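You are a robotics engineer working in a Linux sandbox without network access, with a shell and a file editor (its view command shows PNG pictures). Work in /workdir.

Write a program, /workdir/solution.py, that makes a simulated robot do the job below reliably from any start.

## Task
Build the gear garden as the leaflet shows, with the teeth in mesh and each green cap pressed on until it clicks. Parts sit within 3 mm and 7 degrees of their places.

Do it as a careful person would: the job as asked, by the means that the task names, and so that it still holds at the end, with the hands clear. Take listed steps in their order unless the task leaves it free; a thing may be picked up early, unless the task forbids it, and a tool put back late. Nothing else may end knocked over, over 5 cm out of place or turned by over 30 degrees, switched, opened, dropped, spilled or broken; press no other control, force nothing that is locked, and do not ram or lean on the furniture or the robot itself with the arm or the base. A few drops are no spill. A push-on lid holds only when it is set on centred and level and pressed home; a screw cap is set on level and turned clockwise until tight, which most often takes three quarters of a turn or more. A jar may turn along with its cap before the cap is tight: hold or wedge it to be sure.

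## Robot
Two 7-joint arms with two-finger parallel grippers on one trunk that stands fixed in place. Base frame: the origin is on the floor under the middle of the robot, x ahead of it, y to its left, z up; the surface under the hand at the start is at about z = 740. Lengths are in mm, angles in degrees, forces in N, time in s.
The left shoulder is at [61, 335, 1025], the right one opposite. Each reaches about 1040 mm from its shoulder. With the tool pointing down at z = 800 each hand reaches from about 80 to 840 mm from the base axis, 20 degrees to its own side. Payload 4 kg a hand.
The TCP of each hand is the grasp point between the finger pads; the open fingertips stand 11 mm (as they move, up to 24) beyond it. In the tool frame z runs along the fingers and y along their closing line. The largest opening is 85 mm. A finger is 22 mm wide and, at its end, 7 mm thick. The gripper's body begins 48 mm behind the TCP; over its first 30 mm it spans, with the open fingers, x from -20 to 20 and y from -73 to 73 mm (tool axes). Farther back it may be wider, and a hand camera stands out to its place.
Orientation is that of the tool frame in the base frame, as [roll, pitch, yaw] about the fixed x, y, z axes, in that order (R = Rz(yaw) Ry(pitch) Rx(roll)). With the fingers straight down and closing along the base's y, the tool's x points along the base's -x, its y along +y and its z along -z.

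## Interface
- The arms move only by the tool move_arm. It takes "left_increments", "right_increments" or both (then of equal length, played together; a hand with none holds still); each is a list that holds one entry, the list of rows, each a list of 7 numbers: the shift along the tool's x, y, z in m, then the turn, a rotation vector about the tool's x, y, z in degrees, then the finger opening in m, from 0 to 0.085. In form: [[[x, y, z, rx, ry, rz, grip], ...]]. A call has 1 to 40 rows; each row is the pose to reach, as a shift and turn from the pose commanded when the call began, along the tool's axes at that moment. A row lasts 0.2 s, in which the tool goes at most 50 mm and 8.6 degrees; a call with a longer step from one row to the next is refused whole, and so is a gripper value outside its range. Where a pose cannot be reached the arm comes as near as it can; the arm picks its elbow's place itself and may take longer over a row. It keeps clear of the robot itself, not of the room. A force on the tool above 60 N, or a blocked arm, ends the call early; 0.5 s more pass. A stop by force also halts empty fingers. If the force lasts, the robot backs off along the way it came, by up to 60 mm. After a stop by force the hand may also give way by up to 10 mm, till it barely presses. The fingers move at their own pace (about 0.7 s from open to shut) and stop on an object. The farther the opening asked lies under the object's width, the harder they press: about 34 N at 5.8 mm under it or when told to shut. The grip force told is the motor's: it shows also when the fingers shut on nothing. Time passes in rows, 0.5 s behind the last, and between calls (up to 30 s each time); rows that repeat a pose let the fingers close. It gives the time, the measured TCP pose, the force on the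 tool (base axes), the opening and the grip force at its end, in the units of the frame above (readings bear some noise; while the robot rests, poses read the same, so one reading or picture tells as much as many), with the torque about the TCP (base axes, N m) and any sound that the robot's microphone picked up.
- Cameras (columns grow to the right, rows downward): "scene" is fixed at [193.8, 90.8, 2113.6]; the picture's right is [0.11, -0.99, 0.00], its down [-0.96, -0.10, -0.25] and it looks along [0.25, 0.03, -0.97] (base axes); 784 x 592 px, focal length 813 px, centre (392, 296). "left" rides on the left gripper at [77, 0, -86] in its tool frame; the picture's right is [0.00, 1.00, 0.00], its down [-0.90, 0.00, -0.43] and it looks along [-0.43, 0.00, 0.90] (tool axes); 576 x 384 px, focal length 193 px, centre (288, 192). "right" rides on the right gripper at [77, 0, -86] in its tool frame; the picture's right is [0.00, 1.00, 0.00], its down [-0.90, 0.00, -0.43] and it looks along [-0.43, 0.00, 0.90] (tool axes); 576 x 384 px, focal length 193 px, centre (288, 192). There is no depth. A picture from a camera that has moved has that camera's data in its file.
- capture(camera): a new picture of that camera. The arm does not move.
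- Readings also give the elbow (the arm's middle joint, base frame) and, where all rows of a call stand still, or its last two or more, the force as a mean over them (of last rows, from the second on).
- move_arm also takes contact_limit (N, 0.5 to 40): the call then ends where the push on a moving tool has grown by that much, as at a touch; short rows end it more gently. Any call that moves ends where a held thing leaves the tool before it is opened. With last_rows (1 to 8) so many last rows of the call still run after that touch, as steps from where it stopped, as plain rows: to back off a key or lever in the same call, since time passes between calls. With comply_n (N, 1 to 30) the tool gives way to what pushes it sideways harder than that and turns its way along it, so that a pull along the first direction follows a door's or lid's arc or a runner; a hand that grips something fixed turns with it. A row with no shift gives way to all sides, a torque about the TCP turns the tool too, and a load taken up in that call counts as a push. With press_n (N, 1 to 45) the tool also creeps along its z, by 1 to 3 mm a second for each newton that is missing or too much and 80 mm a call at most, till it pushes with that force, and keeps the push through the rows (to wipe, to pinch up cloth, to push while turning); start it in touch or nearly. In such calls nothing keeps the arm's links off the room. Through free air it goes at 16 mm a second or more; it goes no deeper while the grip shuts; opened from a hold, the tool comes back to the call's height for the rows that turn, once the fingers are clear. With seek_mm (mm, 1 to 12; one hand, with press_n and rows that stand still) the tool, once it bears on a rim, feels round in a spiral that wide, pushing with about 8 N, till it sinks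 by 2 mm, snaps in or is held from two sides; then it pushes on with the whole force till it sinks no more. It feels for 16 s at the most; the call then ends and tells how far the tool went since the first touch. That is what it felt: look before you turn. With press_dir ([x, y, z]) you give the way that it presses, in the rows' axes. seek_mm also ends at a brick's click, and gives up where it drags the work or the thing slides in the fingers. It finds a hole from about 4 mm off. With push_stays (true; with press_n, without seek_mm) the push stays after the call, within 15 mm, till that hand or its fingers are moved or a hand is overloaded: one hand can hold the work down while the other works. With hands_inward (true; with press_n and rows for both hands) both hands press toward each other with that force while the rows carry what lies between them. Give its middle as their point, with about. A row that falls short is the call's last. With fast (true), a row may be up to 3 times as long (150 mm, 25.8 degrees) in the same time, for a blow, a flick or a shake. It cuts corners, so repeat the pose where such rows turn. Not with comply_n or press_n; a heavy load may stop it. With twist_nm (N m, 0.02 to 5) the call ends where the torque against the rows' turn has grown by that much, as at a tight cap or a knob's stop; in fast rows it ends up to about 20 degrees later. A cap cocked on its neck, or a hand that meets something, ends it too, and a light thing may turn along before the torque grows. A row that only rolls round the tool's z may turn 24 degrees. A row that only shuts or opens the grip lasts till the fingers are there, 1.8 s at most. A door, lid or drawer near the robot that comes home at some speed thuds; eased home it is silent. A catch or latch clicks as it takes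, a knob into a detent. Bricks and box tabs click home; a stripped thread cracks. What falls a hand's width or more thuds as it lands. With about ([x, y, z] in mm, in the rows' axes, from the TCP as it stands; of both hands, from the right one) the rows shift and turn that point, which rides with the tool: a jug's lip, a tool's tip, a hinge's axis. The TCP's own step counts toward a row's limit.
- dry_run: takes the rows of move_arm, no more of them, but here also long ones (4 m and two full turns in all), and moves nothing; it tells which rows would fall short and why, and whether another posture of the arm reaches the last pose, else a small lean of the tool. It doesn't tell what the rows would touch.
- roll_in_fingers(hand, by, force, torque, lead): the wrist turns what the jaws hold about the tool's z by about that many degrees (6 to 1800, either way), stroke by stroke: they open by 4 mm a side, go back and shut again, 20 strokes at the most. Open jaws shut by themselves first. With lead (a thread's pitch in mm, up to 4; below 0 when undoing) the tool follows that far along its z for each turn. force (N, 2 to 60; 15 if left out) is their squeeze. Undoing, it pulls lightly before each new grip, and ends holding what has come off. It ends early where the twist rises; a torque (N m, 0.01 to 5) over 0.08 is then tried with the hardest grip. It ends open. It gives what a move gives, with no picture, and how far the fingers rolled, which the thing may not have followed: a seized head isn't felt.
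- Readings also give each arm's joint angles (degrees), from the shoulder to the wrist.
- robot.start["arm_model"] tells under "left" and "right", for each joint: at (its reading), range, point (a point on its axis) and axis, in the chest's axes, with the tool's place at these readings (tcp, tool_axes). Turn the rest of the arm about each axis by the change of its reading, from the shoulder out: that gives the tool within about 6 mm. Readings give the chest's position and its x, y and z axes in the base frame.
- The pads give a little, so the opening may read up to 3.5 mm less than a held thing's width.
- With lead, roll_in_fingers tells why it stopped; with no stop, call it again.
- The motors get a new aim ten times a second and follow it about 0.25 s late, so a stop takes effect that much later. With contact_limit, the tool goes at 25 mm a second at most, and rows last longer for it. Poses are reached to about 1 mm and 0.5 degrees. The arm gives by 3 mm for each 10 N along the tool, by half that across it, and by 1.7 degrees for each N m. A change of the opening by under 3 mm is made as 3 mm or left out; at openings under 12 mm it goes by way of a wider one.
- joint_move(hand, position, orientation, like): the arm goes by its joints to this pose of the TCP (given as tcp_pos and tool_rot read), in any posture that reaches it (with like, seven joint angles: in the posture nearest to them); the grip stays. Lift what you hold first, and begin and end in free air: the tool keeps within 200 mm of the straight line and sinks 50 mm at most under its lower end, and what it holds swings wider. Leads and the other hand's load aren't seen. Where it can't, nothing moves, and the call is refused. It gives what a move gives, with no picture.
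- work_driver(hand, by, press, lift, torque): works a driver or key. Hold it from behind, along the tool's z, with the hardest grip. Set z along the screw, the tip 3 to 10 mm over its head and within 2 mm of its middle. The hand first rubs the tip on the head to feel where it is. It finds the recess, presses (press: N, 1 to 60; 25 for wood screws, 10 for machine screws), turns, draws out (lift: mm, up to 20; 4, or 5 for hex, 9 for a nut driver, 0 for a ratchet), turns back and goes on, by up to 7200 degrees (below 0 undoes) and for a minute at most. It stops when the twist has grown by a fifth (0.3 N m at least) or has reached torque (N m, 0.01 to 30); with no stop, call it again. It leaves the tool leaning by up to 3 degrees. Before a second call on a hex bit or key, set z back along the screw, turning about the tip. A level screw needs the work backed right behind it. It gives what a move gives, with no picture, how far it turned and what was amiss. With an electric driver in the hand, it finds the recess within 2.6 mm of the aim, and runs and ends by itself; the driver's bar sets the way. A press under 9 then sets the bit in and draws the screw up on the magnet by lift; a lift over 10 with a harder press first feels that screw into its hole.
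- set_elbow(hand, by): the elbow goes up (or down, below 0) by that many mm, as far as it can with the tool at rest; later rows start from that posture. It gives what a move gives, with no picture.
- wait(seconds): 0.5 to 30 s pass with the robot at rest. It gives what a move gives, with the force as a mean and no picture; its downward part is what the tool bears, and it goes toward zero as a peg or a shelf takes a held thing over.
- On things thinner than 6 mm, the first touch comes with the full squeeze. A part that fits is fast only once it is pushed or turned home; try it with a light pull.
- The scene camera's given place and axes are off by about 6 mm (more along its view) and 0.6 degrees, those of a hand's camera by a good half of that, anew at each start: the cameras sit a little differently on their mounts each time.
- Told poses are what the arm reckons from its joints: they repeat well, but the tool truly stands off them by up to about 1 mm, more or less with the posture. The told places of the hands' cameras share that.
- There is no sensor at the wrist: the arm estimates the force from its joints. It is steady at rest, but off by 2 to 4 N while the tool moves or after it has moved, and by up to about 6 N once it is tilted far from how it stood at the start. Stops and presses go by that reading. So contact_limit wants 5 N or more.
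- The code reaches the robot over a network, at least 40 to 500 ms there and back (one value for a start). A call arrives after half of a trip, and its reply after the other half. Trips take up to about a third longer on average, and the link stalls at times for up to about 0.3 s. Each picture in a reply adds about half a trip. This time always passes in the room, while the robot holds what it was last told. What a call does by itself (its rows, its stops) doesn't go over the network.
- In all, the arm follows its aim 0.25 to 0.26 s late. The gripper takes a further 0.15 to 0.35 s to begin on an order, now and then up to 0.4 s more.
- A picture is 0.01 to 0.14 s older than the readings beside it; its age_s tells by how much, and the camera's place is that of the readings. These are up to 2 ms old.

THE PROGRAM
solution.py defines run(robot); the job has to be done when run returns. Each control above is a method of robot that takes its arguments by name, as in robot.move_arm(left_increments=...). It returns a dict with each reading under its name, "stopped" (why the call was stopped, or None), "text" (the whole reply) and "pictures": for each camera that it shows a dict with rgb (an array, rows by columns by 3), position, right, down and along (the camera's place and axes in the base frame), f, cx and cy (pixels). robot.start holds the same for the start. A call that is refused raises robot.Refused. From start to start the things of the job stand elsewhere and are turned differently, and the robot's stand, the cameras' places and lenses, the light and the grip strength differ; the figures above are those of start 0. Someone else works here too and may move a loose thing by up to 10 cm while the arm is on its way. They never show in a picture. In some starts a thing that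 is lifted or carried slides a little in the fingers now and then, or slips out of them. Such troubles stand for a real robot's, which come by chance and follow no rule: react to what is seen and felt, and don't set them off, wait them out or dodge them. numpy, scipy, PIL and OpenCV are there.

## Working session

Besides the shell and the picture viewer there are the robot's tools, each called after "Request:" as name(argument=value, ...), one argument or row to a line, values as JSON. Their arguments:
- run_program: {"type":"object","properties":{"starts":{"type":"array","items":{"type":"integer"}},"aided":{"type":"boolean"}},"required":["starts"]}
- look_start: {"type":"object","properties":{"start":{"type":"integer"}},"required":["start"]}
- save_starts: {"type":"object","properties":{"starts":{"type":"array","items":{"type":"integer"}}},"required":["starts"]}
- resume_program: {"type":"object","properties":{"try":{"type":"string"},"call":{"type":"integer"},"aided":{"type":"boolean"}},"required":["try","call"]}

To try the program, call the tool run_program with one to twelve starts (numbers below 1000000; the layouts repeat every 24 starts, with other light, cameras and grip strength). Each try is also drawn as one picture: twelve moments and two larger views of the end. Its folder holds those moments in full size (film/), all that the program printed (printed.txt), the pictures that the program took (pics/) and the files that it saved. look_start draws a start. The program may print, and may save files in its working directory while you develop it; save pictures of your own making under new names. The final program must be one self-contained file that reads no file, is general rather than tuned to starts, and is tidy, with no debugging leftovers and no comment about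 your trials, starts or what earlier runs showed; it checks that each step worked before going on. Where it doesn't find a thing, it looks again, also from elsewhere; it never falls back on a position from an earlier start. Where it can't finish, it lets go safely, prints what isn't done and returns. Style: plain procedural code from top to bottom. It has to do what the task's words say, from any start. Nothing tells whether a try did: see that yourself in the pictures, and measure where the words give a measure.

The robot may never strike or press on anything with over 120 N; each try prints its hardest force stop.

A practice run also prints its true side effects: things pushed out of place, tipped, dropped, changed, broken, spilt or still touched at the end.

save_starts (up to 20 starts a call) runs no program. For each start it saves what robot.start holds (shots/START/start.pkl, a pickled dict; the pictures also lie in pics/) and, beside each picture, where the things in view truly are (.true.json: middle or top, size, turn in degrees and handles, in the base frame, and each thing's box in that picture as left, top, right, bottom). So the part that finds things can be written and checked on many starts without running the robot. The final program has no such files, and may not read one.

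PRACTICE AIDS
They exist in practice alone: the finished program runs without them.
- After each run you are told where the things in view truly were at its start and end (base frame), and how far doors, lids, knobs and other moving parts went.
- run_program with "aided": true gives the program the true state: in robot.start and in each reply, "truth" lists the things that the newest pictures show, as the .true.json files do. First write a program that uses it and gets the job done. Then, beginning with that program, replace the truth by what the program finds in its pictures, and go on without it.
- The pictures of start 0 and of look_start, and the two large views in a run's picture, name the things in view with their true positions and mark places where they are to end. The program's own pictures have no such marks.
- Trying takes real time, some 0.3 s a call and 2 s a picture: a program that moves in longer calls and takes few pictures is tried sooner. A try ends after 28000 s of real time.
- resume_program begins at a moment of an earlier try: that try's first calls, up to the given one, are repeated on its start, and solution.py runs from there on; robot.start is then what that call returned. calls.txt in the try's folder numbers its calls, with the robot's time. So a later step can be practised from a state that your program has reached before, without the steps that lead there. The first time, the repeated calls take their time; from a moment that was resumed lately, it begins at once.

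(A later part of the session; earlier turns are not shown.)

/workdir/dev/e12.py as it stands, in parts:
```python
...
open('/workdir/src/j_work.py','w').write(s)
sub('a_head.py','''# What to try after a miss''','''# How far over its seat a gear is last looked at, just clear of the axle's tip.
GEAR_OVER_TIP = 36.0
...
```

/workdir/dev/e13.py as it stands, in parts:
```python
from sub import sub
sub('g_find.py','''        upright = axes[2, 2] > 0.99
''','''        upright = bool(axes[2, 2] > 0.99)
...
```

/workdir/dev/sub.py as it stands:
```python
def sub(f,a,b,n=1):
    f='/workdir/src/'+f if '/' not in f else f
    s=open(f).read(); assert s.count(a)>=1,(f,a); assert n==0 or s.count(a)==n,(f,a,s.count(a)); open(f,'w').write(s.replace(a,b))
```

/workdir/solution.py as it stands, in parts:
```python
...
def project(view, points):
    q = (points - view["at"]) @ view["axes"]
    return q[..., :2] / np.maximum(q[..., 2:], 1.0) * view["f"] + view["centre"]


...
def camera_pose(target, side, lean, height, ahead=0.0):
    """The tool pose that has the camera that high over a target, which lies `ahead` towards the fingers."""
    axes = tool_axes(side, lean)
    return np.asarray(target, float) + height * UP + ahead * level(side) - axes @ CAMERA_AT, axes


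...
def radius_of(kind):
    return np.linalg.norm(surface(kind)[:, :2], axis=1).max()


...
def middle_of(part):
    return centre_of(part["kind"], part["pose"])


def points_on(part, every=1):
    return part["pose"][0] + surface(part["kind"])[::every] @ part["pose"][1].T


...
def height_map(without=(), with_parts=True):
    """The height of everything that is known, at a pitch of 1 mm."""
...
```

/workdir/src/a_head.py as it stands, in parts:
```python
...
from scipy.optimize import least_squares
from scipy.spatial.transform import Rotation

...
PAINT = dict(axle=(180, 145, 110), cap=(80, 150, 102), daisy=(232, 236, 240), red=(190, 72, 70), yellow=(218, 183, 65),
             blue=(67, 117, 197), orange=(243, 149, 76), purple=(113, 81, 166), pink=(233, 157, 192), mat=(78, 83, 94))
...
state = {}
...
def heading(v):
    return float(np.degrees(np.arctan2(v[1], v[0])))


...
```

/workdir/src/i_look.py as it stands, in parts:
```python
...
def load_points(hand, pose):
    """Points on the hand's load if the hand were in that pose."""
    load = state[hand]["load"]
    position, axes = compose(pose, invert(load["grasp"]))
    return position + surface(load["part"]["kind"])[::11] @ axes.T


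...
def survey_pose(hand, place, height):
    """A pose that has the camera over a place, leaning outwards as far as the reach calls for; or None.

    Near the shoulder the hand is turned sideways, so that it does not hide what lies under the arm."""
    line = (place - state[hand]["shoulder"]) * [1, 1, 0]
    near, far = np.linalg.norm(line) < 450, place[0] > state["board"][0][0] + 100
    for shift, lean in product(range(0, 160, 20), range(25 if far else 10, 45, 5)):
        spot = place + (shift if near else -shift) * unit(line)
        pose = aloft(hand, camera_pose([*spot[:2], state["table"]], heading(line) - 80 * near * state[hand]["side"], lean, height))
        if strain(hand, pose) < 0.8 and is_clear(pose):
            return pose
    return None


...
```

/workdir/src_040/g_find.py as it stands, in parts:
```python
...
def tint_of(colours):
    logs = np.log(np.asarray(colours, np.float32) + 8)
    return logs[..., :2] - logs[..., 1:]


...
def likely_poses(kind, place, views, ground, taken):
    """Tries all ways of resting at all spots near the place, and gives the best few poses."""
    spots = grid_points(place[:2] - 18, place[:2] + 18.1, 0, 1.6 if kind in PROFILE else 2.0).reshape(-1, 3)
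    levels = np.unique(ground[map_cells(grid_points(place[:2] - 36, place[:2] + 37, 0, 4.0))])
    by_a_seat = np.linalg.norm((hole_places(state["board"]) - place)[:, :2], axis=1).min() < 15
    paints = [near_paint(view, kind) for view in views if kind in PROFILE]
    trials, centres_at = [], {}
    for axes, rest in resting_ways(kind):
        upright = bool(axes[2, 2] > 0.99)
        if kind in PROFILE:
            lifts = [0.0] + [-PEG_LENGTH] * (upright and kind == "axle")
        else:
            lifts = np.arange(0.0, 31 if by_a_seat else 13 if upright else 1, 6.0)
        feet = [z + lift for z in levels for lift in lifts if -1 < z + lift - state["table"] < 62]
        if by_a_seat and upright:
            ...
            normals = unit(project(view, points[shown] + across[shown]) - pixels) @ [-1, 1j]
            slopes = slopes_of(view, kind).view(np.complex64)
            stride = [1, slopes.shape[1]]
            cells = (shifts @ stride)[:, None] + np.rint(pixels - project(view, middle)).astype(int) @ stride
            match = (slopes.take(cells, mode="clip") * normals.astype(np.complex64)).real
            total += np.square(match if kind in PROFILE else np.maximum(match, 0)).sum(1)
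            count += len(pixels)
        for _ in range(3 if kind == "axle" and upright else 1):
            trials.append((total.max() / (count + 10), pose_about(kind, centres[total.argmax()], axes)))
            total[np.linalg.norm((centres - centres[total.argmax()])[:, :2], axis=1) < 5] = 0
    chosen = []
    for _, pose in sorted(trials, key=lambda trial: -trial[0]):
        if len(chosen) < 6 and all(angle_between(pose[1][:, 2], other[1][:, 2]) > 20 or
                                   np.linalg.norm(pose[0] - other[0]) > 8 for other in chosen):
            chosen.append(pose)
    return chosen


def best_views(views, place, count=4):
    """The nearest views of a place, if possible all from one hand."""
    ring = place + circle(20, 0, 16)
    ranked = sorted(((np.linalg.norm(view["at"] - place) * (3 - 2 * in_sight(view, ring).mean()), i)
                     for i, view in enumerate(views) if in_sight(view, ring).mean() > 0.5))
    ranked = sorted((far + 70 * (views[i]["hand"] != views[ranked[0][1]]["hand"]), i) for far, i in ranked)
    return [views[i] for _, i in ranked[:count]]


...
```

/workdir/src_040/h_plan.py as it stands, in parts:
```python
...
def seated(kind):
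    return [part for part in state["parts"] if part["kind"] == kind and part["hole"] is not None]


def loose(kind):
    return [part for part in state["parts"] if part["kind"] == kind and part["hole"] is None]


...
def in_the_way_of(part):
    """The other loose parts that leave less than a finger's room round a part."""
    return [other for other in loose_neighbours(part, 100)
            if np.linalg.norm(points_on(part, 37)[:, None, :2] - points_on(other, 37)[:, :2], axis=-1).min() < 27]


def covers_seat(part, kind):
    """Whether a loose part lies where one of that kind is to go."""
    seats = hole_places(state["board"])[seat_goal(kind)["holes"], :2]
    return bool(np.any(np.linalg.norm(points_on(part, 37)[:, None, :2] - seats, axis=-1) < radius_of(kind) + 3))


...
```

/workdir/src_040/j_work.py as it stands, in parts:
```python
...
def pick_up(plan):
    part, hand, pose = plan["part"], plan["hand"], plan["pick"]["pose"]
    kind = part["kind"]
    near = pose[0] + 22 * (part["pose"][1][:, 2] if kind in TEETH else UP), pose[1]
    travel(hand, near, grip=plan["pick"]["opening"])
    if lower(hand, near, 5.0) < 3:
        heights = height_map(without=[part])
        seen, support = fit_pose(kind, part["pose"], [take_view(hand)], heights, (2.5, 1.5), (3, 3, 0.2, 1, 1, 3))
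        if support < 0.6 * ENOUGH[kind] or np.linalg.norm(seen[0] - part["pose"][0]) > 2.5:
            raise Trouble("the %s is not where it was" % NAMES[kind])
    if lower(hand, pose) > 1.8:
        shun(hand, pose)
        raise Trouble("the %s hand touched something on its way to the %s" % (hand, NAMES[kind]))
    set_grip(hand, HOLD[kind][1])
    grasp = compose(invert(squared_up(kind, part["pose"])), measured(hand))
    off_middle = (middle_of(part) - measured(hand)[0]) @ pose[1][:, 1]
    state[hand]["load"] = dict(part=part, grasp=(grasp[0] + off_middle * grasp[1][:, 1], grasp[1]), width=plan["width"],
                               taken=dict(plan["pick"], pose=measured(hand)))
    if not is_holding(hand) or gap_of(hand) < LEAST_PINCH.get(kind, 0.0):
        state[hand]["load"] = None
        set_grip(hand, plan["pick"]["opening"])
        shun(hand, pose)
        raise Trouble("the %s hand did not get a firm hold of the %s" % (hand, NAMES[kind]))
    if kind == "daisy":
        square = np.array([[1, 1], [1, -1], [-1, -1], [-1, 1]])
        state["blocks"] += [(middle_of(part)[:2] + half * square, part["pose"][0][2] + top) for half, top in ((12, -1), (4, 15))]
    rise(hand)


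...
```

```bash
cd /workdir/dev; python - <<'E'
from sub import sub
sub('g_find.py','trials, centres_at','guesses, centres_at')
sub('g_find.py','trials.append','guesses.append')
sub('g_find.py','sorted(trials, key=lambda trial: -trial[0])','sorted(guesses, key=lambda guess: -guess[0])')
sub('g_find.py','''def best_views(views, place, count=4):
    """The nearest views''','''def best_views(views, place):
    """The four nearest views''')
sub('g_find.py','ranked[:count]','ranked[:4]')
E
cd ..; ./mk.sh; awk 'length>128 {print FILENAME": "FNR": "$0}' src/*.py
```

```text
src/g_find.py: 13:         view["paints"] = names, np.argmin([np.square(tint - tint_of(PAINT[name])).sum(-1) for name in names], 0).astype(np.uint8)
src/g_find.py: 141:         leans = [np.zeros(3)] + [tilt * level(yaw) for tilt in (15, 30, 45, 60) for yaw in range(0, 360, 45 if tilt < 40 else 24)]
src/h_plan.py: 88:                 (range(75, 106, 10), 46.5, 6.0, [8.5 * side]), (range(85, 126, 10), 6.0, 7.8, [-8.5 * side])) for pitch in pitches]
src/i_look.py: 87:         pose = aloft(hand, camera_pose([*spot[:2], state["table"]], heading(line) - 80 * near * state[hand]["side"], lean, height))
src/i_look.py: 126:             if not load or np.linalg.norm(project(view, load_points(hand, pose))[:, None] - project(view, ring), axis=-1).min() > 6:
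src/i_look.py: 303:     heights = height_map(without=seated("axle") + [part for part in loose(kind) if np.linalg.norm(middle_of(part) - middle) < 12])
src/i_look.py: 307:         state["parts"] = [other for other in state["parts"] if other["kind"] != kind or np.linalg.norm(middle_of(other) - middle) > 12]
src/i_look.py: 351:         poses = [camera_pose(target - back * level(outward), outward + side, lean, height, height * np.tan(np.radians(18 - lean)))
src/j_work.py: 122:         state["blocks"] += [(middle_of(part)[:2] + half * square, part["pose"][0][2] + top) for half, top in ((12, -1), (4, 15))]
```

```bash
cd /workdir/dev; python - <<'E'
from sub import sub
sub('g_find.py','''        view["paints"] = names, np.argmin([np.square(tint - tint_of(PAINT[name])).sum(-1) for name in names], 0).astype(np.uint8)
''','''        distances = [np.square(tint - tint_of(PAINT[name])).sum(-1) for name in names]
        view["paints"] = names, np.argmin(distances, 0).astype(np.uint8)
''')
sub('g_find.py','''for tilt in (15, 30, 45, 60) for yaw in range(0, 360, 45 if tilt < 40 else 24)]''','''for tilt in (15, 30, 45, 60)
                                 for yaw in range(0, 360, 45 if tilt < 40 else 24)]''')
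sub('h_plan.py','''(range(85, 126, 10), 6.0, 7.8, [-8.5 * side])) for pitch in pitches]''','''(range(85, 126, 10), 6.0, 7.8, [-8.5 * side]))
                for pitch in pitches]''')
sub('i_look.py','''    for shift, lean in product(range(0, 160, 20)''','''    side = heading(line) - 80 * near * state[hand]["side"]
    for shift, lean in product(range(0, 160, 20)''')
sub('i_look.py','''state["table"]], heading(line) - 80 * near * state[hand]["side"], lean, height))''','''state["table"]], side, lean, height))''')
sub('i_look.py','''            if not load or np.linalg.norm(project(view, load_points(hand, pose))[:, None] - project(view, ring), axis=-1).min() > 6:
''','''            if not load or cdist(project(view, load_points(hand, pose)), project(view, ring)).min() > 6:
''')
sub('h_plan.py','''if np.linalg.norm(points_on(part, 37)[:, None, :2] - points_on(other, 37)[:, :2], axis=-1).min() < 27]''','''if cdist(points_on(part, 37)[:, :2], points_on(other, 37)[:, :2]).min() < 27]''')
sub('h_plan.py','''np.linalg.norm(points_on(part, 37)[:, None, :2] - seats, axis=-1) < radius_of(kind) + 3''','''cdist(points_on(part, 37)[:, :2], seats) < radius_of(kind) + 3''')
sub('a_head.py','''from scipy.spatial.transform''','''from scipy.spatial.distance import cdist
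from scipy.spatial.transform''')
sub('i_look.py','''    heights = height_map(without=seated("axle") + [part for part in loose(kind) if np.linalg.norm(middle_of(part) - middle) < 12])
''','''    there = [part for part in loose(kind) if np.linalg.norm(middle_of(part) - middle) < 12]
    heights = height_map(without=seated("axle") + there)
''')
sub('i_look.py','''        state["parts"] = [other for other in state["parts"] if other["kind"] != kind or np.linalg.norm(middle_of(other) - middle) > 12]
        state["parts"].append(part)
''','''        state["parts"] = [other for other in state["parts"] if not any(other is known for known in there)] + [part]
''')
sub('i_look.py','''outward + side, lean, height, height * np.tan(np.radians(18 - lean)))
                 for back in range(0, 200, 10)]''','''outward + side, lean, height, ahead) for back in range(0, 200, 10)]''')
sub('i_look.py','''        poses = [camera_pose(target - back''','''        ahead = height * np.tan(np.radians(18 - lean))
        poses = [camera_pose(target - back''')
sub('j_work.py','''        square = np.array([[1, 1], [1, -1], [-1, -1], [-1, 1]])
        state["blocks"] += [(middle_of(part)[:2] + half * square, part["pose"][0][2] + top) for half, top in ((12, -1), (4, 15))]
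''','''        # The daisy's stand and its peg stay behind.
        foot, square = part["pose"][0], np.array([[1, 1], [1, -1], [-1, -1], [-1, 1]])
        state["blocks"] += [(foot[:2] + half * square, foot[2] + top) for half, top in ((12, -1), (4, 15))]
''')
E
cd ..; ./mk.sh; awk 'length>128 {print FILENAME": "FNR": "$0}' src/*.py; diff -r src_040 src | grep -c '^[<>]'; python -c "
import numpy as np
from scipy.spatial.distance import cdist
print(cdist(np.zeros((3,2)),np.zeros((0,2))).shape)"; sed -n 296,312p src/i_look.py; grep -n -A10 "^def calibration_views" src/i_look.py; md5sum solution.py
```

```text
78
(3, 0)
        return True
    part["pose"] = pose
    return False


def look_on_seat(kind, hole, views):
    """Adds a part that has come to be on this seat unnoticed."""
    middle = centre_of(kind, compose(state["board"], seat_pose(kind, hole)))
    there = [part for part in loose(kind) if np.linalg.norm(middle_of(part) - middle) < 12]
    heights = height_map(without=seated("axle") + there)
    support, pose = part_near(kind, middle, views, height_map(with_parts=False), heights, [])
    part = dict(kind=kind, pose=pose, hole=None, support=support, clicked=False)
    if support > ENOUGH[kind] + 0.05 and is_on_seat(part, hole):
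        state["parts"] = [other for other in state["parts"] if not any(other is known for known in there)] + [part]
        note_seated()


347:def calibration_views(hand, board):
348-    """Pictures of the board's holes from many sides."""
349-    target = hole_places(board)[slice(1, 5) if hand == "left" else slice(4, 6)].mean(0)
350-    outward, views = heading(target - state[hand]["shoulder"]), []
351-    for side, lean, height in CALIBRATION_POSES:
352-        ahead = height * np.tan(np.radians(18 - lean))
353-        poses = [camera_pose(target - back * level(outward), outward + side, lean, height, ahead) for back in range(0, 200, 10)]
354-        poses = [pose for pose in poses if posture(hand, aloft(hand, pose))[0] < 700]
355-        views += [view_from(hand, pose) for pose in poses[:1]]
356-    return views
357-
f28bf1037b4e90fe5a8f3ff05d3186ae  solution.py
```

Request:
run_program(
  starts=[2404,2409,2410,2413,2405,2400,2402,2419],
)

```text
start 2404: the program ran to its end; ended at 1180 s after 1031 calls; force stops 0; side effects: none; picture: runs/042_start2404/film.png
truly, at the start (base frame, mm): wooden axle middle [522.0, -3.0, 763.0], turned 108.0 degrees; red gear middle [631.0, 475.0, 770.0], turned -90.0 degrees; wooden axle middle [472.0, -72.0, 774.0], turned 149.0 degrees; yellow gear middle [755.0, 109.0, 761.0], turned 61.0 degrees; wooden axle middle [763.0, 25.0, 774.0], turned 151.0 degrees; blue gear middle [509.0, 473.0, 757.0], turned -8.0 degrees; wooden axle middle [709.0, 244.0, 774.0], turned 77.0 degrees; orange gear middle [561.0, 359.0, 761.0], turned 95.0 degrees; wooden axle middle [579.0, -244.0, 748.0], turned -167.0 degrees; purple gear middle [771.0, 495.0, 761.0], turned -82.0 degrees; wooden axle middle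 [702.0, -112.0, 774.0], turned -5.0 degrees; pink gear middle [755.0, 337.0, 761.0], turned 152.0 degrees; daisy disc middle [763.0, -95.0, 765.0], turned -90.0 degrees; axle cap middle [649.0, -176.0, 757.0], turned -155.0 degrees; axle cap middle [480.0, -193.0, 757.0], turned -97.0 degrees; axle cap middle [656.0, -79.0, 757.0], turned -51.0 degrees
truly, at the end (base frame, mm): red gear middle [585.0, 268.0, 796.0], turned -95.0 degrees; yellow gear middle [624.0, 236.0, 787.0], turned -71.0 degrees; blue gear middle [609.0, 193.0, 783.0], turned -16.0 degrees; orange gear middle [638.0, 157.0, 787.0], turned -160.0 degrees; purple gear middle [616.0, 112.0, 787.0], turned -130.0 degrees; pink gear middle [590.0, 62.0, 787.0], turned 167.0 degrees; daisy disc middle [609.0, 193.0, 795.0], turned -29.0 degrees; axle cap middle [616.0, 111.0, 809.0], turned -129.0 degrees; axle cap middle [590.0, 62.0, 809.0], turned -93.0 degrees; axle cap middle [638.0, 157.0, 809.0], turned -46.0 degrees; axle cap middle [624.0, 236.0, 809.0], turned 9.0 degrees; axle cap middle [608.0, 193.0, 809.0], turned -136.0 degrees; axle cap middle [585.0, 268.0, 809.0], turned 161.0 degrees; yellow t-shirt middle [570.0, -475.0, 762.0], its own corners (two of the hem, then the upper outer ends) [[520.0, -498.0, 743.0], [574.0, -469.0, 742.0], [603.0, -537.0, 741.0], [526.0, -360.0, 741.0]], the middle of its top edge [615.0, -440.0, 742.0], 22% lying open; towel middle [534.0, 690.0, 764.0], its own corners [[489.0, 815.0, 741.0], [589.0, 708.0, 741.0], [419.0, 608.0, 745.0], [560.0, 799.0, 767.0]], 16% lying open; axle holder middle [548.0, -97.0, 759.0], turned -90.0 degrees
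Setback: the blue gear is not where it was
The gear garden is built.

start 2409: the program ran to its end; ended at 1358 s after 1049 calls; force stops 0; side effects: none; picture: runs/042_start2409/film.png
truly, at the start (base frame, mm): wooden axle middle [454.0, 27.0, 753.0], turned 160.0 degrees; red gear middle [497.0, 605.0, 770.0], turned 106.0 degrees; wooden axle middle [446.0, 43.0, 765.0], turned -58.0 degrees; yellow gear middle [756.0, 466.0, 761.0], turned 156.0 degrees; wooden axle middle [628.0, 82.0, 757.0], turned -104.0 degrees; blue gear middle [623.0, 483.0, 757.0], turned 143.0 degrees; wooden axle middle [755.0, 59.0, 774.0], turned 134.0 degrees; orange gear middle [453.0, 349.0, 757.0], turned -67.0 degrees; wooden axle middle [519.0, 87.0, 774.0], turned -77.0 degrees; purple gear middle [691.0, 607.0, 761.0], turned -168.0 degrees; wooden axle middle [650.0, 73.0, 774.0], turned 103.0 degrees; pink gear middle [769.0, 314.0, 761.0], turned 123.0 degrees; daisy disc middle [763.0, 5.0, 765.0], turned -90.0 degrees; axle cap middle [778.0, -84.0, 757.0], turned -35.0 degrees; axle cap middle [621.0, -40.0, 757.0], turned -36.0 degrees; axle cap middle [725.0, 215.0, 757.0], turned 37.0 degrees
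truly, at the end (base frame, mm): red gear middle [585.0, 368.0, 796.0], turned 113.0 degrees; yellow gear middle [625.0, 335.0, 787.0], turned 113.0 degrees; blue gear middle [609.0, 291.0, 783.0], turned 54.0 degrees; orange gear middle [638.0, 257.0, 787.0], turned 69.0 degrees; purple gear middle [616.0, 211.0, 787.0], turned 138.0 degrees; pink gear middle [590.0, 161.0, 787.0], turned 169.0 degrees; daisy disc middle [609.0, 291.0, 795.0], turned -129.0 degrees; axle cap middle [616.0, 211.0, 809.0], turned -18.0 degrees; axle cap middle [624.0, 335.0, 809.0], turned -35.0 degrees; axle cap middle [585.0, 368.0, 809.0], turned -8.0 degrees; axle cap middle [638.0, 257.0, 809.0], turned -11.0 degrees; axle cap middle [609.0, 292.0, 809.0], turned -62.0 degrees; axle cap middle [590.0, 161.0, 809.0], turned -110.0 degrees; yellow t-shirt middle [570.0, -375.0, 762.0], its own corners (two of the hem, then the upper outer ends) [[519.0, -398.0, 743.0], [574.0, -369.0, 742.0], [602.0, -437.0, 741.0], [526.0, -260.0, 741.0]], the middle of its top edge [615.0, -340.0, 742.0], 22% lying open; towel middle [534.0, 790.0, 764.0], its own corners [[489.0, 915.0, 741.0], [590.0, 808.0, 741.0], [419.0, 708.0, 745.0], [560.0, 899.0, 767.0]], 16% lying open; garden panel middle [593.0, 265.0, 760.0], turned -90.0 degrees
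The gear garden is built.

start 2410: the program ran to its end; ended at 1122 s after 1071 calls; force stops 0; side effects: none; picture: runs/042_start2410/film.png
truly, at the start (base frame, mm): wooden axle middle [425.0, -93.0, 765.0], turned -60.0 degrees; red gear middle [631.0, 425.0, 770.0], turned -90.0 degrees; wooden axle middle [426.0, -134.0, 765.0], turned -115.0 degrees; yellow gear middle [758.0, 162.0, 761.0], turned 92.0 degrees; wooden axle middle [703.0, -254.0, 765.0], turned 147.0 degrees; blue gear middle [533.0, 342.0, 757.0], turned 68.0 degrees; wooden axle middle [565.0, -231.0, 763.0], turned -163.0 degrees; orange gear middle [411.0, 127.0, 752.0], turned 35.0 degrees; wooden axle middle [606.0, -136.0, 774.0], turned -117.0 degrees; purple gear middle [772.0, 382.0, 761.0], turned 110.0 degrees; wooden axle middle [739.0, -66.0, 774.0], turned 37.0 degrees; pink gear middle [626.0, 307.0, 761.0], turned -86.0 degrees; daisy disc middle [763.0, -145.0, 765.0], turned -90.0 degrees; axle cap middle [730.0, -6.0, 757.0], turned -21.0 degrees; axle cap middle [457.0, -237.0, 750.0], turned 90.0 degrees; axle cap middle [766.0, -204.0, 757.0], turned 170.0 degrees
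truly, at the end (base frame, mm): red gear middle [585.0, 217.0, 796.0], turned -87.0 degrees; yellow gear middle [624.0, 186.0, 787.0], turned -38.0 degrees; blue gear middle [608.0, 142.0, 783.0], turned 66.0 degrees; orange gear middle [638.0, 107.0, 787.0], turned 142.0 degrees; purple gear middle [616.0, 61.0, 787.0], turned 119.0 degrees; pink gear middle [590.0, 12.0, 787.0], turned -61.0 degrees; daisy disc middle [609.0, 142.0, 795.0], turned -30.0 degrees; axle cap middle [608.0, 142.0, 809.0], turned -15.0 degrees; axle cap middle [624.0, 186.0, 809.0], turned 101.0 degrees; axle cap middle [616.0, 61.0, 809.0], turned -175.0 degrees; axle cap middle [590.0, 12.0, 809.0], turned 94.0 degrees; axle cap middle [585.0, 218.0, 809.0], turned -9.0 degrees; axle cap middle [638.0, 107.0, 809.0], turned -99.0 degrees; yellow t-shirt middle [570.0, -525.0, 762.0], its own corners (two of the hem, then the upper outer ends) [[520.0, -548.0, 743.0], [574.0, -519.0, 742.0], [603.0, -587.0, 741.0], [526.0, -410.0, 741.0]], the middle of its top edge [615.0, -490.0, 742.0], 22% lying open; towel middle [534.0, 640.0, 764.0], its own corners [[489.0, 765.0, 741.0], [589.0, 658.0, 741.0], [419.0, 558.0, 745.0], [560.0, 749.0, 767.0]], 16% lying open; axle holder middle [548.0, -147.0, 759.0], turned -90.0 degrees
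Setback: the purple gear would not go on its seat
The gear garden is built.

start 2413: the program ran to its end; ended at 1158 s after 1065 calls; force stops 0; side effects: none; picture: runs/042_start2413/film.png
truly, at the start (base frame, mm): wooden axle middle [534.0, 43.0, 757.0], turned 7.0 degrees; red gear middle [631.0, 525.0, 770.0], turned -90.0 degrees; wooden axle middle [426.0, -22.0, 765.0], turned 123.0 degrees; yellow gear middle [735.0, 246.0, 761.0], turned 166.0 degrees; wooden axle middle [456.0, -74.0, 765.0], turned 86.0 degrees; blue gear middle [455.0, 542.0, 754.0], turned 158.0 degrees; wooden axle middle [445.0, 34.0, 765.0], turned 42.0 degrees; orange gear middle [450.0, 302.0, 757.0], turned -110.0 degrees; wooden axle middle [635.0, -1.0, 774.0], turned -105.0 degrees; purple gear middle [669.0, 441.0, 761.0], turned 93.0 degrees; wooden axle middle [746.0, 20.0, 774.0], turned -23.0 degrees; pink gear middle [751.0, 348.0, 761.0], turned -43.0 degrees; daisy disc middle [763.0, -45.0, 765.0], turned -90.0 degrees; axle cap middle [705.0, -15.0, 757.0], turned -115.0 degrees; axle cap middle [686.0, -92.0, 757.0], turned -58.0 degrees; axle cap middle [686.0, 36.0, 757.0], turned -135.0 degrees
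truly, at the end (base frame, mm): red gear middle [585.0, 318.0, 796.0], turned -64.0 degrees; yellow gear middle [624.0, 286.0, 787.0], turned 109.0 degrees; blue gear middle [608.0, 242.0, 783.0], turned 164.0 degrees; orange gear middle [638.0, 207.0, 787.0], turned -115.0 degrees; purple gear middle [616.0, 161.0, 787.0], turned 50.0 degrees; pink gear middle [590.0, 112.0, 787.0], turned -16.0 degrees; daisy disc middle [608.0, 242.0, 795.0], turned -140.0 degrees; axle cap middle [638.0, 207.0, 809.0], turned -116.0 degrees; axle cap middle [616.0, 161.0, 809.0], turned -43.0 degrees; axle cap middle [608.0, 243.0, 809.0], turned -120.0 degrees; axle cap middle [624.0, 285.0, 809.0], turned -19.0 degrees; axle cap middle [585.0, 318.0, 809.0], turned 81.0 degrees; axle cap middle [590.0, 112.0, 809.0], turned 106.0 degrees; yellow t-shirt middle [570.0, -425.0, 762.0], its own corners (two of the hem, then the upper outer ends) [[520.0, -448.0, 743.0], [574.0, -419.0, 742.0], [603.0, -487.0, 741.0], [526.0, -310.0, 741.0]], the middle of its top edge [615.0, -390.0, 742.0], 22% lying open; towel middle [533.0, 740.0, 764.0], its own corners [[489.0, 865.0, 741.0], [589.0, 758.0, 741.0], [419.0, 658.0, 745.0], [560.0, 849.0, 767.0]], 16% lying open; garden panel middle [593.0, 215.0, 760.0], turned -90.0 degrees
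Setback: the blue gear is not where it was
The gear garden is built.

start 2405: the program ran to its end; ended at 4454 s after 4747 calls; force stops 0; side effects: none; picture: runs/042_start2405/film.png
truly, at the start (base frame, mm): wooden axle middle [471.0, -65.0, 774.0], turned -32.0 degrees; red gear middle [547.0, 505.0, 770.0], turned -117.0 degrees; wooden axle middle [523.0, -97.0, 781.0], turned -90.0 degrees; yellow gear middle [716.0, 409.0, 761.0], turned 164.0 degrees; wooden axle middle [670.0, -256.0, 748.0], turned 9.0 degrees; blue gear middle [414.0, 394.0, 748.0], turned -101.0 degrees; wooden axle middle [457.0, -159.0, 765.0], turned 86.0 degrees; orange gear middle [457.0, 272.0, 758.0], turned -21.0 degrees; wooden axle middle [448.0, -6.0, 765.0], turned 70.0 degrees; purple gear middle [730.0, 538.0, 759.0], turned -156.0 degrees; wooden axle middle [741.0, 45.0, 774.0], turned 102.0 degrees; pink gear middle [765.0, 316.0, 761.0], turned -42.0 degrees; daisy disc middle [763.0, -95.0, 765.0], turned -90.0 degrees; axle cap middle [628.0, -74.0, 757.0], turned -1.0 degrees; axle cap middle [746.0, -170.0, 757.0], turned 61.0 degrees; axle cap middle [651.0, -153.0, 757.0], turned 21.0 degrees
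truly, at the end (base frame, mm): red gear middle [585.0, 269.0, 796.0], turned -108.0 degrees; wooden axle middle [585.0, 269.0, 783.0], turned -94.0 degrees; yellow gear middle [624.0, 236.0, 787.0], turned 40.0 degrees; blue gear middle [609.0, 192.0, 783.0], turned 112.0 degrees; orange gear middle [637.0, 157.0, 787.0], turned 40.0 degrees; purple gear middle [616.0, 111.0, 787.0], turned 126.0 degrees; pink gear middle [590.0, 62.0, 787.0], turned -34.0 degrees; daisy disc middle [609.0, 192.0, 795.0], turned -40.0 degrees; axle cap middle [624.0, 236.0, 809.0], turned 3.0 degrees; axle cap middle [590.0, 62.0, 809.0], turned 80.0 degrees; axle cap middle [616.0, 111.0, 809.0], turned 38.0 degrees; axle cap middle [609.0, 192.0, 809.0], turned -139.0 degrees; axle cap middle [219.0, -5.0, 750.0], turned -60.0 degrees; axle cap middle [638.0, 157.0, 809.0], turned -31.0 degrees; yellow t-shirt middle [570.0, -475.0, 762.0], its own corners (two of the hem, then the upper outer ends) [[520.0, -498.0, 743.0], [574.0, -469.0, 742.0], [603.0, -537.0, 741.0], [526.0, -360.0, 741.0]], the middle of its top edge [615.0, -440.0, 742.0], 22% lying open; towel middle [534.0, 690.0, 764.0], its own corners [[489.0, 815.0, 741.0], [589.0, 708.0, 741.0], [419.0, 608.0, 745.0], [560.0, 799.0, 767.0]], 16% lying open
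Setback: the right hand was stopped: stopped in row 3 (right hand): the held thing left the tool; the commanded pose is now the measured one
Setback: no way was found to fetch the cap
Setback: no way was found to fetch the cap
Setback: no way was found to fetch the cap
Setback: no way was found to fetch the cap
Setback: no way was found to fetch the cap
Setback: no way was found to fetch the cap
Setback: no way was found to fetch the cap
Setback: no way was found to fetch the cap
Setback: no way was found to fetch the cap
Setback: no way was found to fetch the cap
Setback: no way was found to fetch the cap
Setback: no way was found to fetch the cap
Not done: cap (1 not in place)

start 2400: the program ran to its end; ended at 1113 s after 1031 calls; force stops 0; side effects: none; picture: runs/042_start2400/film.png
truly, at the start (base frame, mm): wooden axle middle [415.0, -84.0, 748.0], turned 11.0 degrees; red gear middle [631.0, 475.0, 770.0], turned -90.0 degrees; wooden axle middle [441.0, -70.0, 748.0], turned 175.0 degrees; yellow gear middle [638.0, 364.0, 761.0], turned 35.0 degrees; wooden axle middle [525.0, -5.0, 774.0], turned 16.0 degrees; blue gear middle [464.0, 420.0, 756.0], turned 54.0 degrees; wooden axle middle [704.0, -128.0, 774.0], turned -110.0 degrees; orange gear middle [366.0, 160.0, 752.0], turned -141.0 degrees; wooden axle middle [485.0, -193.0, 774.0], turned 83.0 degrees; purple gear middle [763.0, 398.0, 761.0], turned 103.0 degrees; wooden axle middle [628.0, -105.0, 757.0], turned 54.0 degrees; pink gear middle [773.0, 232.0, 761.0], turned -117.0 degrees; daisy disc middle [763.0, -95.0, 765.0], turned -90.0 degrees; axle cap middle [713.0, 37.0, 757.0], turned -146.0 degrees; axle cap middle [690.0, -59.0, 757.0], turned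 -36.0 degrees; axle cap middle [750.0, 53.0, 757.0], turned -85.0 degrees
truly, at the end (base frame, mm): red gear middle [585.0, 268.0, 796.0], turned -73.0 degrees; yellow gear middle [624.0, 235.0, 787.0], turned -12.0 degrees; blue gear middle [608.0, 192.0, 783.0], turned 47.0 degrees; orange gear middle [638.0, 157.0, 787.0], turned 170.0 degrees; purple gear middle [616.0, 111.0, 787.0], turned 71.0 degrees; pink gear middle [590.0, 62.0, 787.0], turned 178.0 degrees; daisy disc middle [609.0, 192.0, 795.0], turned -39.0 degrees; axle cap middle [608.0, 192.0, 809.0], turned -141.0 degrees; axle cap middle [616.0, 111.0, 809.0], turned -13.0 degrees; axle cap middle [624.0, 235.0, 809.0], turned -76.0 degrees; axle cap middle [590.0, 62.0, 809.0], turned -28.0 degrees; axle cap middle [585.0, 268.0, 809.0], turned -127.0 degrees; axle cap middle [638.0, 157.0, 809.0], turned -22.0 degrees; yellow t-shirt middle [570.0, -475.0, 762.0], its own corners (two of the hem, then the upper outer ends) [[520.0, -498.0, 743.0], [574.0, -469.0, 742.0], [603.0, -537.0, 741.0], [526.0, -360.0, 741.0]], the middle of its top edge [615.0, -440.0, 742.0], 22% lying open; towel middle [534.0, 690.0, 764.0], its own corners [[489.0, 815.0, 741.0], [589.0, 708.0, 741.0], [419.0, 608.0, 745.0], [560.0, 799.0, 767.0]], 16% lying open; axle holder middle [548.0, -97.0, 759.0], turned -90.0 degrees
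Setback: the left hand did not get a firm hold of the pink gear
The gear garden is built.

start 2402: the program ran to its end; ended at 884 s after 934 calls; force stops 0; side effects: none; picture: runs/042_start2402/film.png
truly, at the start (base frame, mm): wooden axle middle [492.0, -103.0, 774.0], turned 178.0 degrees; red gear middle [645.0, 493.0, 770.0], turned 83.0 degrees; wooden axle middle [445.0, -80.0, 765.0], turned -164.0 degrees; yellow gear middle [750.0, 267.0, 761.0], turned 54.0 degrees; wooden axle middle [453.0, -121.0, 765.0], turned 1.0 degrees; blue gear middle [549.0, 442.0, 757.0], turned 153.0 degrees; wooden axle middle [697.0, -121.0, 774.0], turned -27.0 degrees; orange gear middle [395.0, 235.0, 752.0], turned -24.0 degrees; wooden axle middle [510.0, -182.0, 763.0], turned -31.0 degrees; purple gear middle [756.0, 446.0, 761.0], turned 94.0 degrees; wooden axle middle [487.0, -17.0, 774.0], turned 179.0 degrees; pink gear middle [631.0, 380.0, 761.0], turned -5.0 degrees; daisy disc middle [763.0, -95.0, 765.0], turned -90.0 degrees; axle cap middle [753.0, -147.0, 757.0], turned -124.0 degrees; axle cap middle [748.0, 97.0, 757.0], turned -11.0 degrees; axle cap middle [702.0, -80.0, 757.0], turned -46.0 degrees
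truly, at the end (base frame, mm): red gear middle [585.0, 269.0, 796.0], turned 76.0 degrees; yellow gear middle [623.0, 236.0, 787.0], turned -55.0 degrees; blue gear middle [608.0, 192.0, 783.0], turned 45.0 degrees; orange gear middle [637.0, 157.0, 787.0], turned -56.0 degrees; purple gear middle [616.0, 111.0, 787.0], turned 41.0 degrees; pink gear middle [589.0, 61.0, 787.0], turned -3.0 degrees; daisy disc middle [608.0, 192.0, 795.0], turned -40.0 degrees; axle cap middle [590.0, 62.0, 809.0], turned -108.0 degrees; axle cap middle [623.0, 236.0, 809.0], turned -5.0 degrees; axle cap middle [616.0, 111.0, 809.0], turned -26.0 degrees; axle cap middle [585.0, 268.0, 809.0], turned -127.0 degrees; axle cap middle [608.0, 192.0, 810.0], turned 104.0 degrees; axle cap middle [637.0, 157.0, 809.0], turned 17.0 degrees; yellow t-shirt middle [570.0, -475.0, 762.0], its own corners (two of the hem, then the upper outer ends) [[520.0, -498.0, 743.0], [574.0, -469.0, 742.0], [603.0, -537.0, 741.0], [526.0, -360.0, 741.0]], the middle of its top edge [615.0, -440.0, 742.0], 22% lying open; towel middle [534.0, 690.0, 764.0], its own corners [[489.0, 815.0, 741.0], [589.0, 708.0, 741.0], [419.0, 608.0, 745.0], [560.0, 799.0, 767.0]], 16% lying open; axle holder middle [548.0, -97.0, 759.0], turned -90.0 degrees
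The gear garden is built.

start 2419: the program ran to its end; ended at 1248 s after 1117 calls; force stops 0; side effects: none; picture: runs/042_start2419/film.png
truly, at the start (base frame, mm): wooden axle middle [444.0, -140.0, 748.0], turned -179.0 degrees; red gear middle [580.0, 308.0, 770.0], turned 93.0 degrees; wooden axle middle [465.0, -145.0, 754.0], turned -70.0 degrees; yellow gear middle [671.0, 324.0, 761.0], turned 13.0 degrees; wooden axle middle [583.0, -54.0, 763.0], turned -177.0 degrees; blue gear middle [448.0, 392.0, 753.0], turned 11.0 degrees; wooden axle middle [774.0, 17.0, 774.0], turned -21.0 degrees; orange gear middle [395.0, 290.0, 752.0], turned -44.0 degrees; wooden axle middle [743.0, -82.0, 774.0], turned 0.0 degrees; purple gear middle [732.0, 465.0, 761.0], turned -125.0 degrees; wooden axle middle [426.0, -56.0, 765.0], turned -103.0 degrees; pink gear middle [747.0, 215.0, 761.0], turned -43.0 degrees; daisy disc middle [763.0, -145.0, 765.0], turned -90.0 degrees; axle cap middle [647.0, -196.0, 757.0], turned -48.0 degrees; axle cap middle [700.0, -108.0, 757.0], turned 139.0 degrees; axle cap middle [456.0, -241.0, 750.0], turned -82.0 degrees
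truly, at the end (base frame, mm): red gear middle [585.0, 218.0, 796.0], turned 98.0 degrees; yellow gear middle [624.0, 186.0, 787.0], turned -91.0 degrees; blue gear middle [608.0, 143.0, 783.0], turned -1.0 degrees; orange gear middle [638.0, 106.0, 787.0], turned 43.0 degrees; purple gear middle [616.0, 61.0, 787.0], turned -174.0 degrees; pink gear middle [590.0, 12.0, 787.0], turned -32.0 degrees; daisy disc middle [608.0, 143.0, 795.0], turned -31.0 degrees; axle cap middle [590.0, 12.0, 809.0], turned -47.0 degrees; axle cap middle [616.0, 61.0, 809.0], turned 152.0 degrees; axle cap middle [585.0, 218.0, 809.0], turned -106.0 degrees; axle cap middle [624.0, 185.0, 809.0], turned 59.0 degrees; axle cap middle [638.0, 107.0, 809.0], turned 137.0 degrees; axle cap middle [608.0, 142.0, 809.0], turned 74.0 degrees; yellow t-shirt middle [570.0, -525.0, 762.0], its own corners (two of the hem, then the upper outer ends) [[519.0, -548.0, 743.0], [574.0, -519.0, 742.0], [602.0, -587.0, 741.0], [526.0, -410.0, 741.0]], the middle of its top edge [615.0, -490.0, 742.0], 22% lying open; towel middle [534.0, 640.0, 764.0], its own corners [[489.0, 765.0, 741.0], [590.0, 658.0, 741.0], [419.0, 558.0, 745.0], [560.0, 749.0, 767.0]], 16% lying open; axle holder middle [548.0, -147.0, 759.0], turned -90.0 degrees
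Setback: the cap is not where it was
The gear garden is built.
```

View /workdir/runs/042_start2405/film.png

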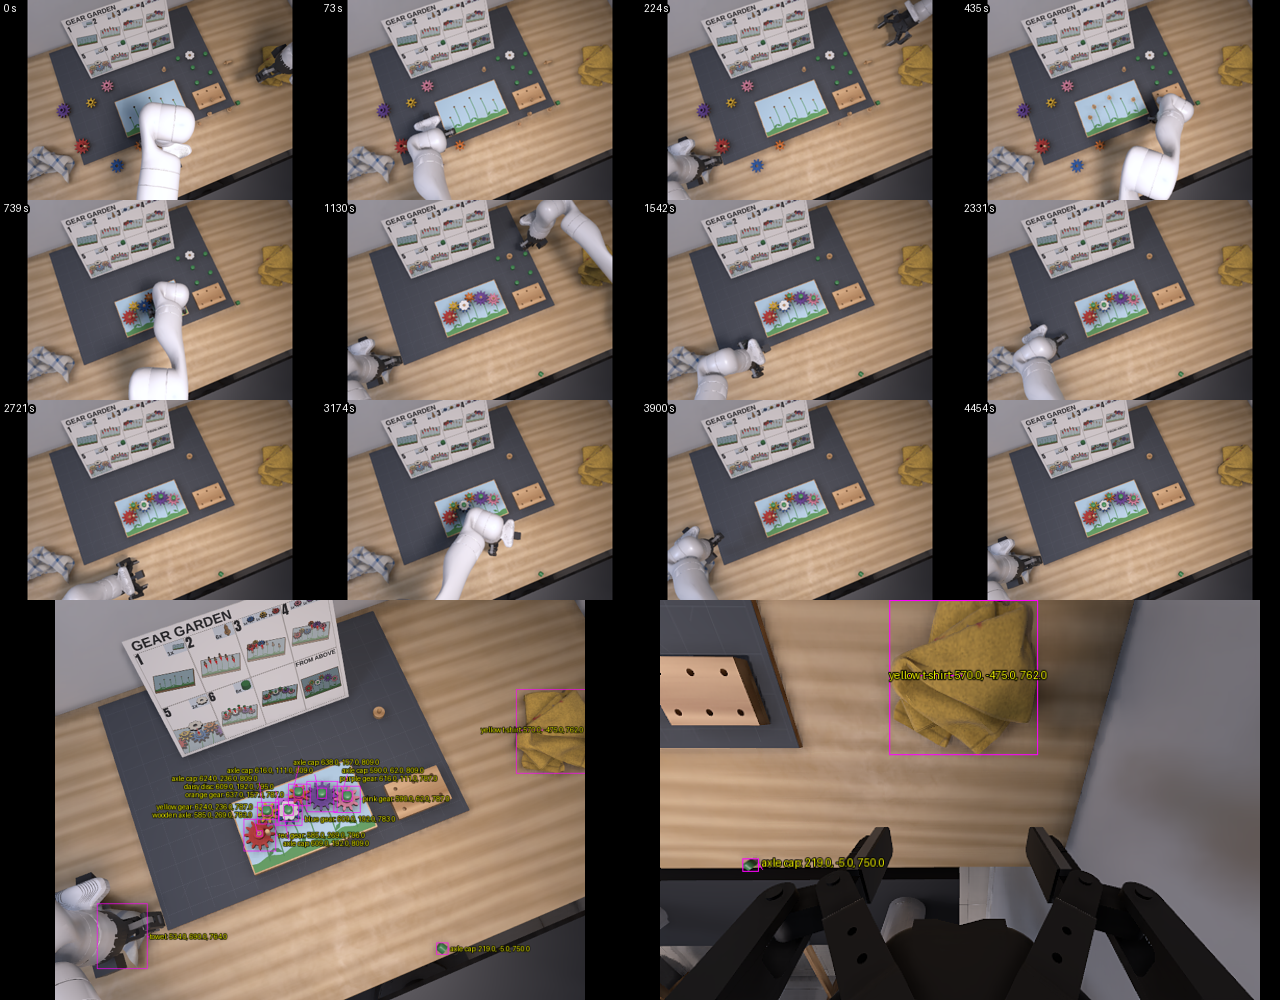

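```bash
cd /workdir; cp solution.py solution_042.py; cp -r src src_042; ls runs/042_start2405/pics | wc -l; ls runs/042_start2405/pics | tail -3; cat runs/042_start2405/pics/$(ls runs/042_start2405/pics | grep json | tail -1); tail -60 runs/042_start2402/calls.txt | tr '\n' ';'
```

```text
2112
992_right.png
996_right.json
996_right.png
{"position": [575.3, -134.0, 952.7], "right": [0.3597, -0.933, 0.0021], "down": [-0.8985, -0.3457, 0.2707], "along": [-0.2519, -0.0993, -0.9626], "f": 193.3, "cx": 288.0, "cy": 192.0, "age_s": 0.125}875 848.0 s move_arm;876 849.2 s move_arm;877 849.3 s dry_run;878 850.5 s move_arm;879 852.8 s move_arm;880 854.4 s move_arm;881 856.0 s move_arm;882 856.9 s move_arm;883 858.1 s move_arm;884 858.2 s dry_run;885 858.2 s dry_run;886 858.3 s dry_run;887 861.6 s move_arm;888 861.7 s capture;889 861.8 s dry_run;890 863.2 s move_arm;891 863.2 s capture;892 863.5 s dry_run;893 863.5 s dry_run;894 863.6 s dry_run;895 864.8 s move_arm;896 864.8 s capture;897 864.9 s dry_run;898 866.3 s move_arm;899 866.3 s capture;900 866.6 s dry_run;901 866.6 s dry_run;902 866.7 s dry_run;903 867.9 s move_arm;904 867.9 s capture;905 868.0 s dry_run;906 869.4 s move_arm;907 869.4 s capture;908 869.7 s dry_run;909 869.7 s dry_run;910 869.8 s dry_run;911 870.9 s move_arm;912 871.0 s capture;913 871.1 s dry_run;914 872.6 s move_arm;915 872.7 s capture;916 872.9 s dry_run;917 873.0 s dry_run;918 873.0 s dry_run;919 874.2 s move_arm;920 874.2 s capture;921 874.4 s dry_run;922 875.9 s move_arm;923 875.9 s capture;924 876.2 s dry_run;925 876.2 s dry_run;926 876.3 s dry_run;927 877.4 s move_arm;928 877.5 s capture;929 877.6 s dry_run;930 879.0 s move_arm;931 879.0 s capture;932 879.2 s dry_run;933 882.5 s move_arm;934 883.6 s joint_move;
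```

```bash
cd /workdir/dev; cat t47.py; cat ../runs/042_start2405/printed.txt | head -3; ls ../runs/042_start2405/pics | grep png | sort -n | head -8; grep -c capture ../runs/042_start2405/calls.txt; grep -n "joint_move" ../runs/042_start2405/calls.txt | awk '{printf "%s ", $1":"$2}' | cut -d' ' -f1-60 | sed 's/[0-9]*:\([0-9]*:\)/\1/g'
```

```text
from t19 import *
def setup(run,n):
    V=open_trace(run); state['parts']=[dict(p) for p in V[n]['parts']]
    ground = height_map(with_parts=False); state["tall"] = widened(ground * (ground > state["table"] + TRAVEL_HEIGHT), 20)
    return V
if __name__=='__main__':
    V=setup('027_start48',162)
    print([(b[0].round().tolist(), round(b[1])) for b in state['blocks'][3:4]])
    part=loose('pink')[0]; room=room_without([part]); pose=part['pose']
    for c,p,g,w in grasps('pink'):
        b=best_pose('left','pink',[pose],grasp_spins('pink'),g,w,room)
        if b: print(c,p,b['cost'],b['pose'][0],camera_side(b['pose'][1]),bool(best_place('left','pink',seat_goal('pink'),compose(invert(pose),b['pose']),w,room)))
    c,p,g,w=[x for x in grasps('pink') if x[1]==0 and x[0]>=4][0]
    for S in grasp_spins('pink'):
        P=compose((pose[0],pose[1]@S),g); print(P[0],round(camera_side(P[1])),np.round(posture('left',P)),pose_costs('left',(P[0][None],P[1][None]),70),crowding(P,21,27.4,room),is_clear(P))
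    V=setup('027_start42',200); c=np.array([763,532,760.])
    vs=best_views(V[188:207],c); ims=[crop(v,c,half=50,k=3) for v in vs]; save(ims,4)
    ground=height_map(with_parts=False); H=height_map()
    print([(b[0].round().tolist(), round(b[1])) for b in state['blocks'][:5]])
    print(seeds(V[188:207],'purple',np.array([300,-300]),np.array([900,700]))[:3],ground[map_cells(c)])
    s,p=part_near('purple',c,V[188:207],ground,H,[]); print(s,p and (p[0],tilt_of(p)))
Setback: the right hand was stopped: stopped in row 3 (right hand): the held thing left the tool; the commanded pose is now the measured one
Setback: no way was found to fetch the cap
Setback: no way was found to fetch the cap
000_left.png
000_right.png
000_scene.png
008_left.png
012_left.png
016_left.png
019_left.png
023_left.png
1053
1:7.1 2:14.2 94:104.1 277:344.1 636:746.4 698:821.7 732:856.4 803:916.7 847:966.7 919:1027.8 963:1075.1 1023:1116.2 1111:1224.5 1195:1297.0 1292:1388.4 1474:1566.5 1558:1639.6 1679:1754.5 1695:1772.3 1767:1831.5 1849:1902.8 2015:2055.3 2112:2140.5 2171:2190.7 2234:2242.1 2318:2315.3 2389:2377.9 2452:2429.4 2534:2500.1 2597:2554.8 2660:2607.2 2757:2691.5 2808:2736.1 2871:2787.6 2955:2858.9 3019:2915.4 3082:2966.4 3134:3016.4 3206:3077.9 3250:3117.0 3323:3180.0 3367:3221.6 3425:3274.7 3537:3366.9 3589:3414.0 3633:3449.2 3757:3554.6 3801:3596.6 3812:3606.8 3875:3659.0 3959:3733.4 4022:3788.6 4073:3828.9 4130:3884.3 4202:3945.4 4247:3988.1 4291:4025.8 4422:4135.3 4466:4179.1 4477:4190.7
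```

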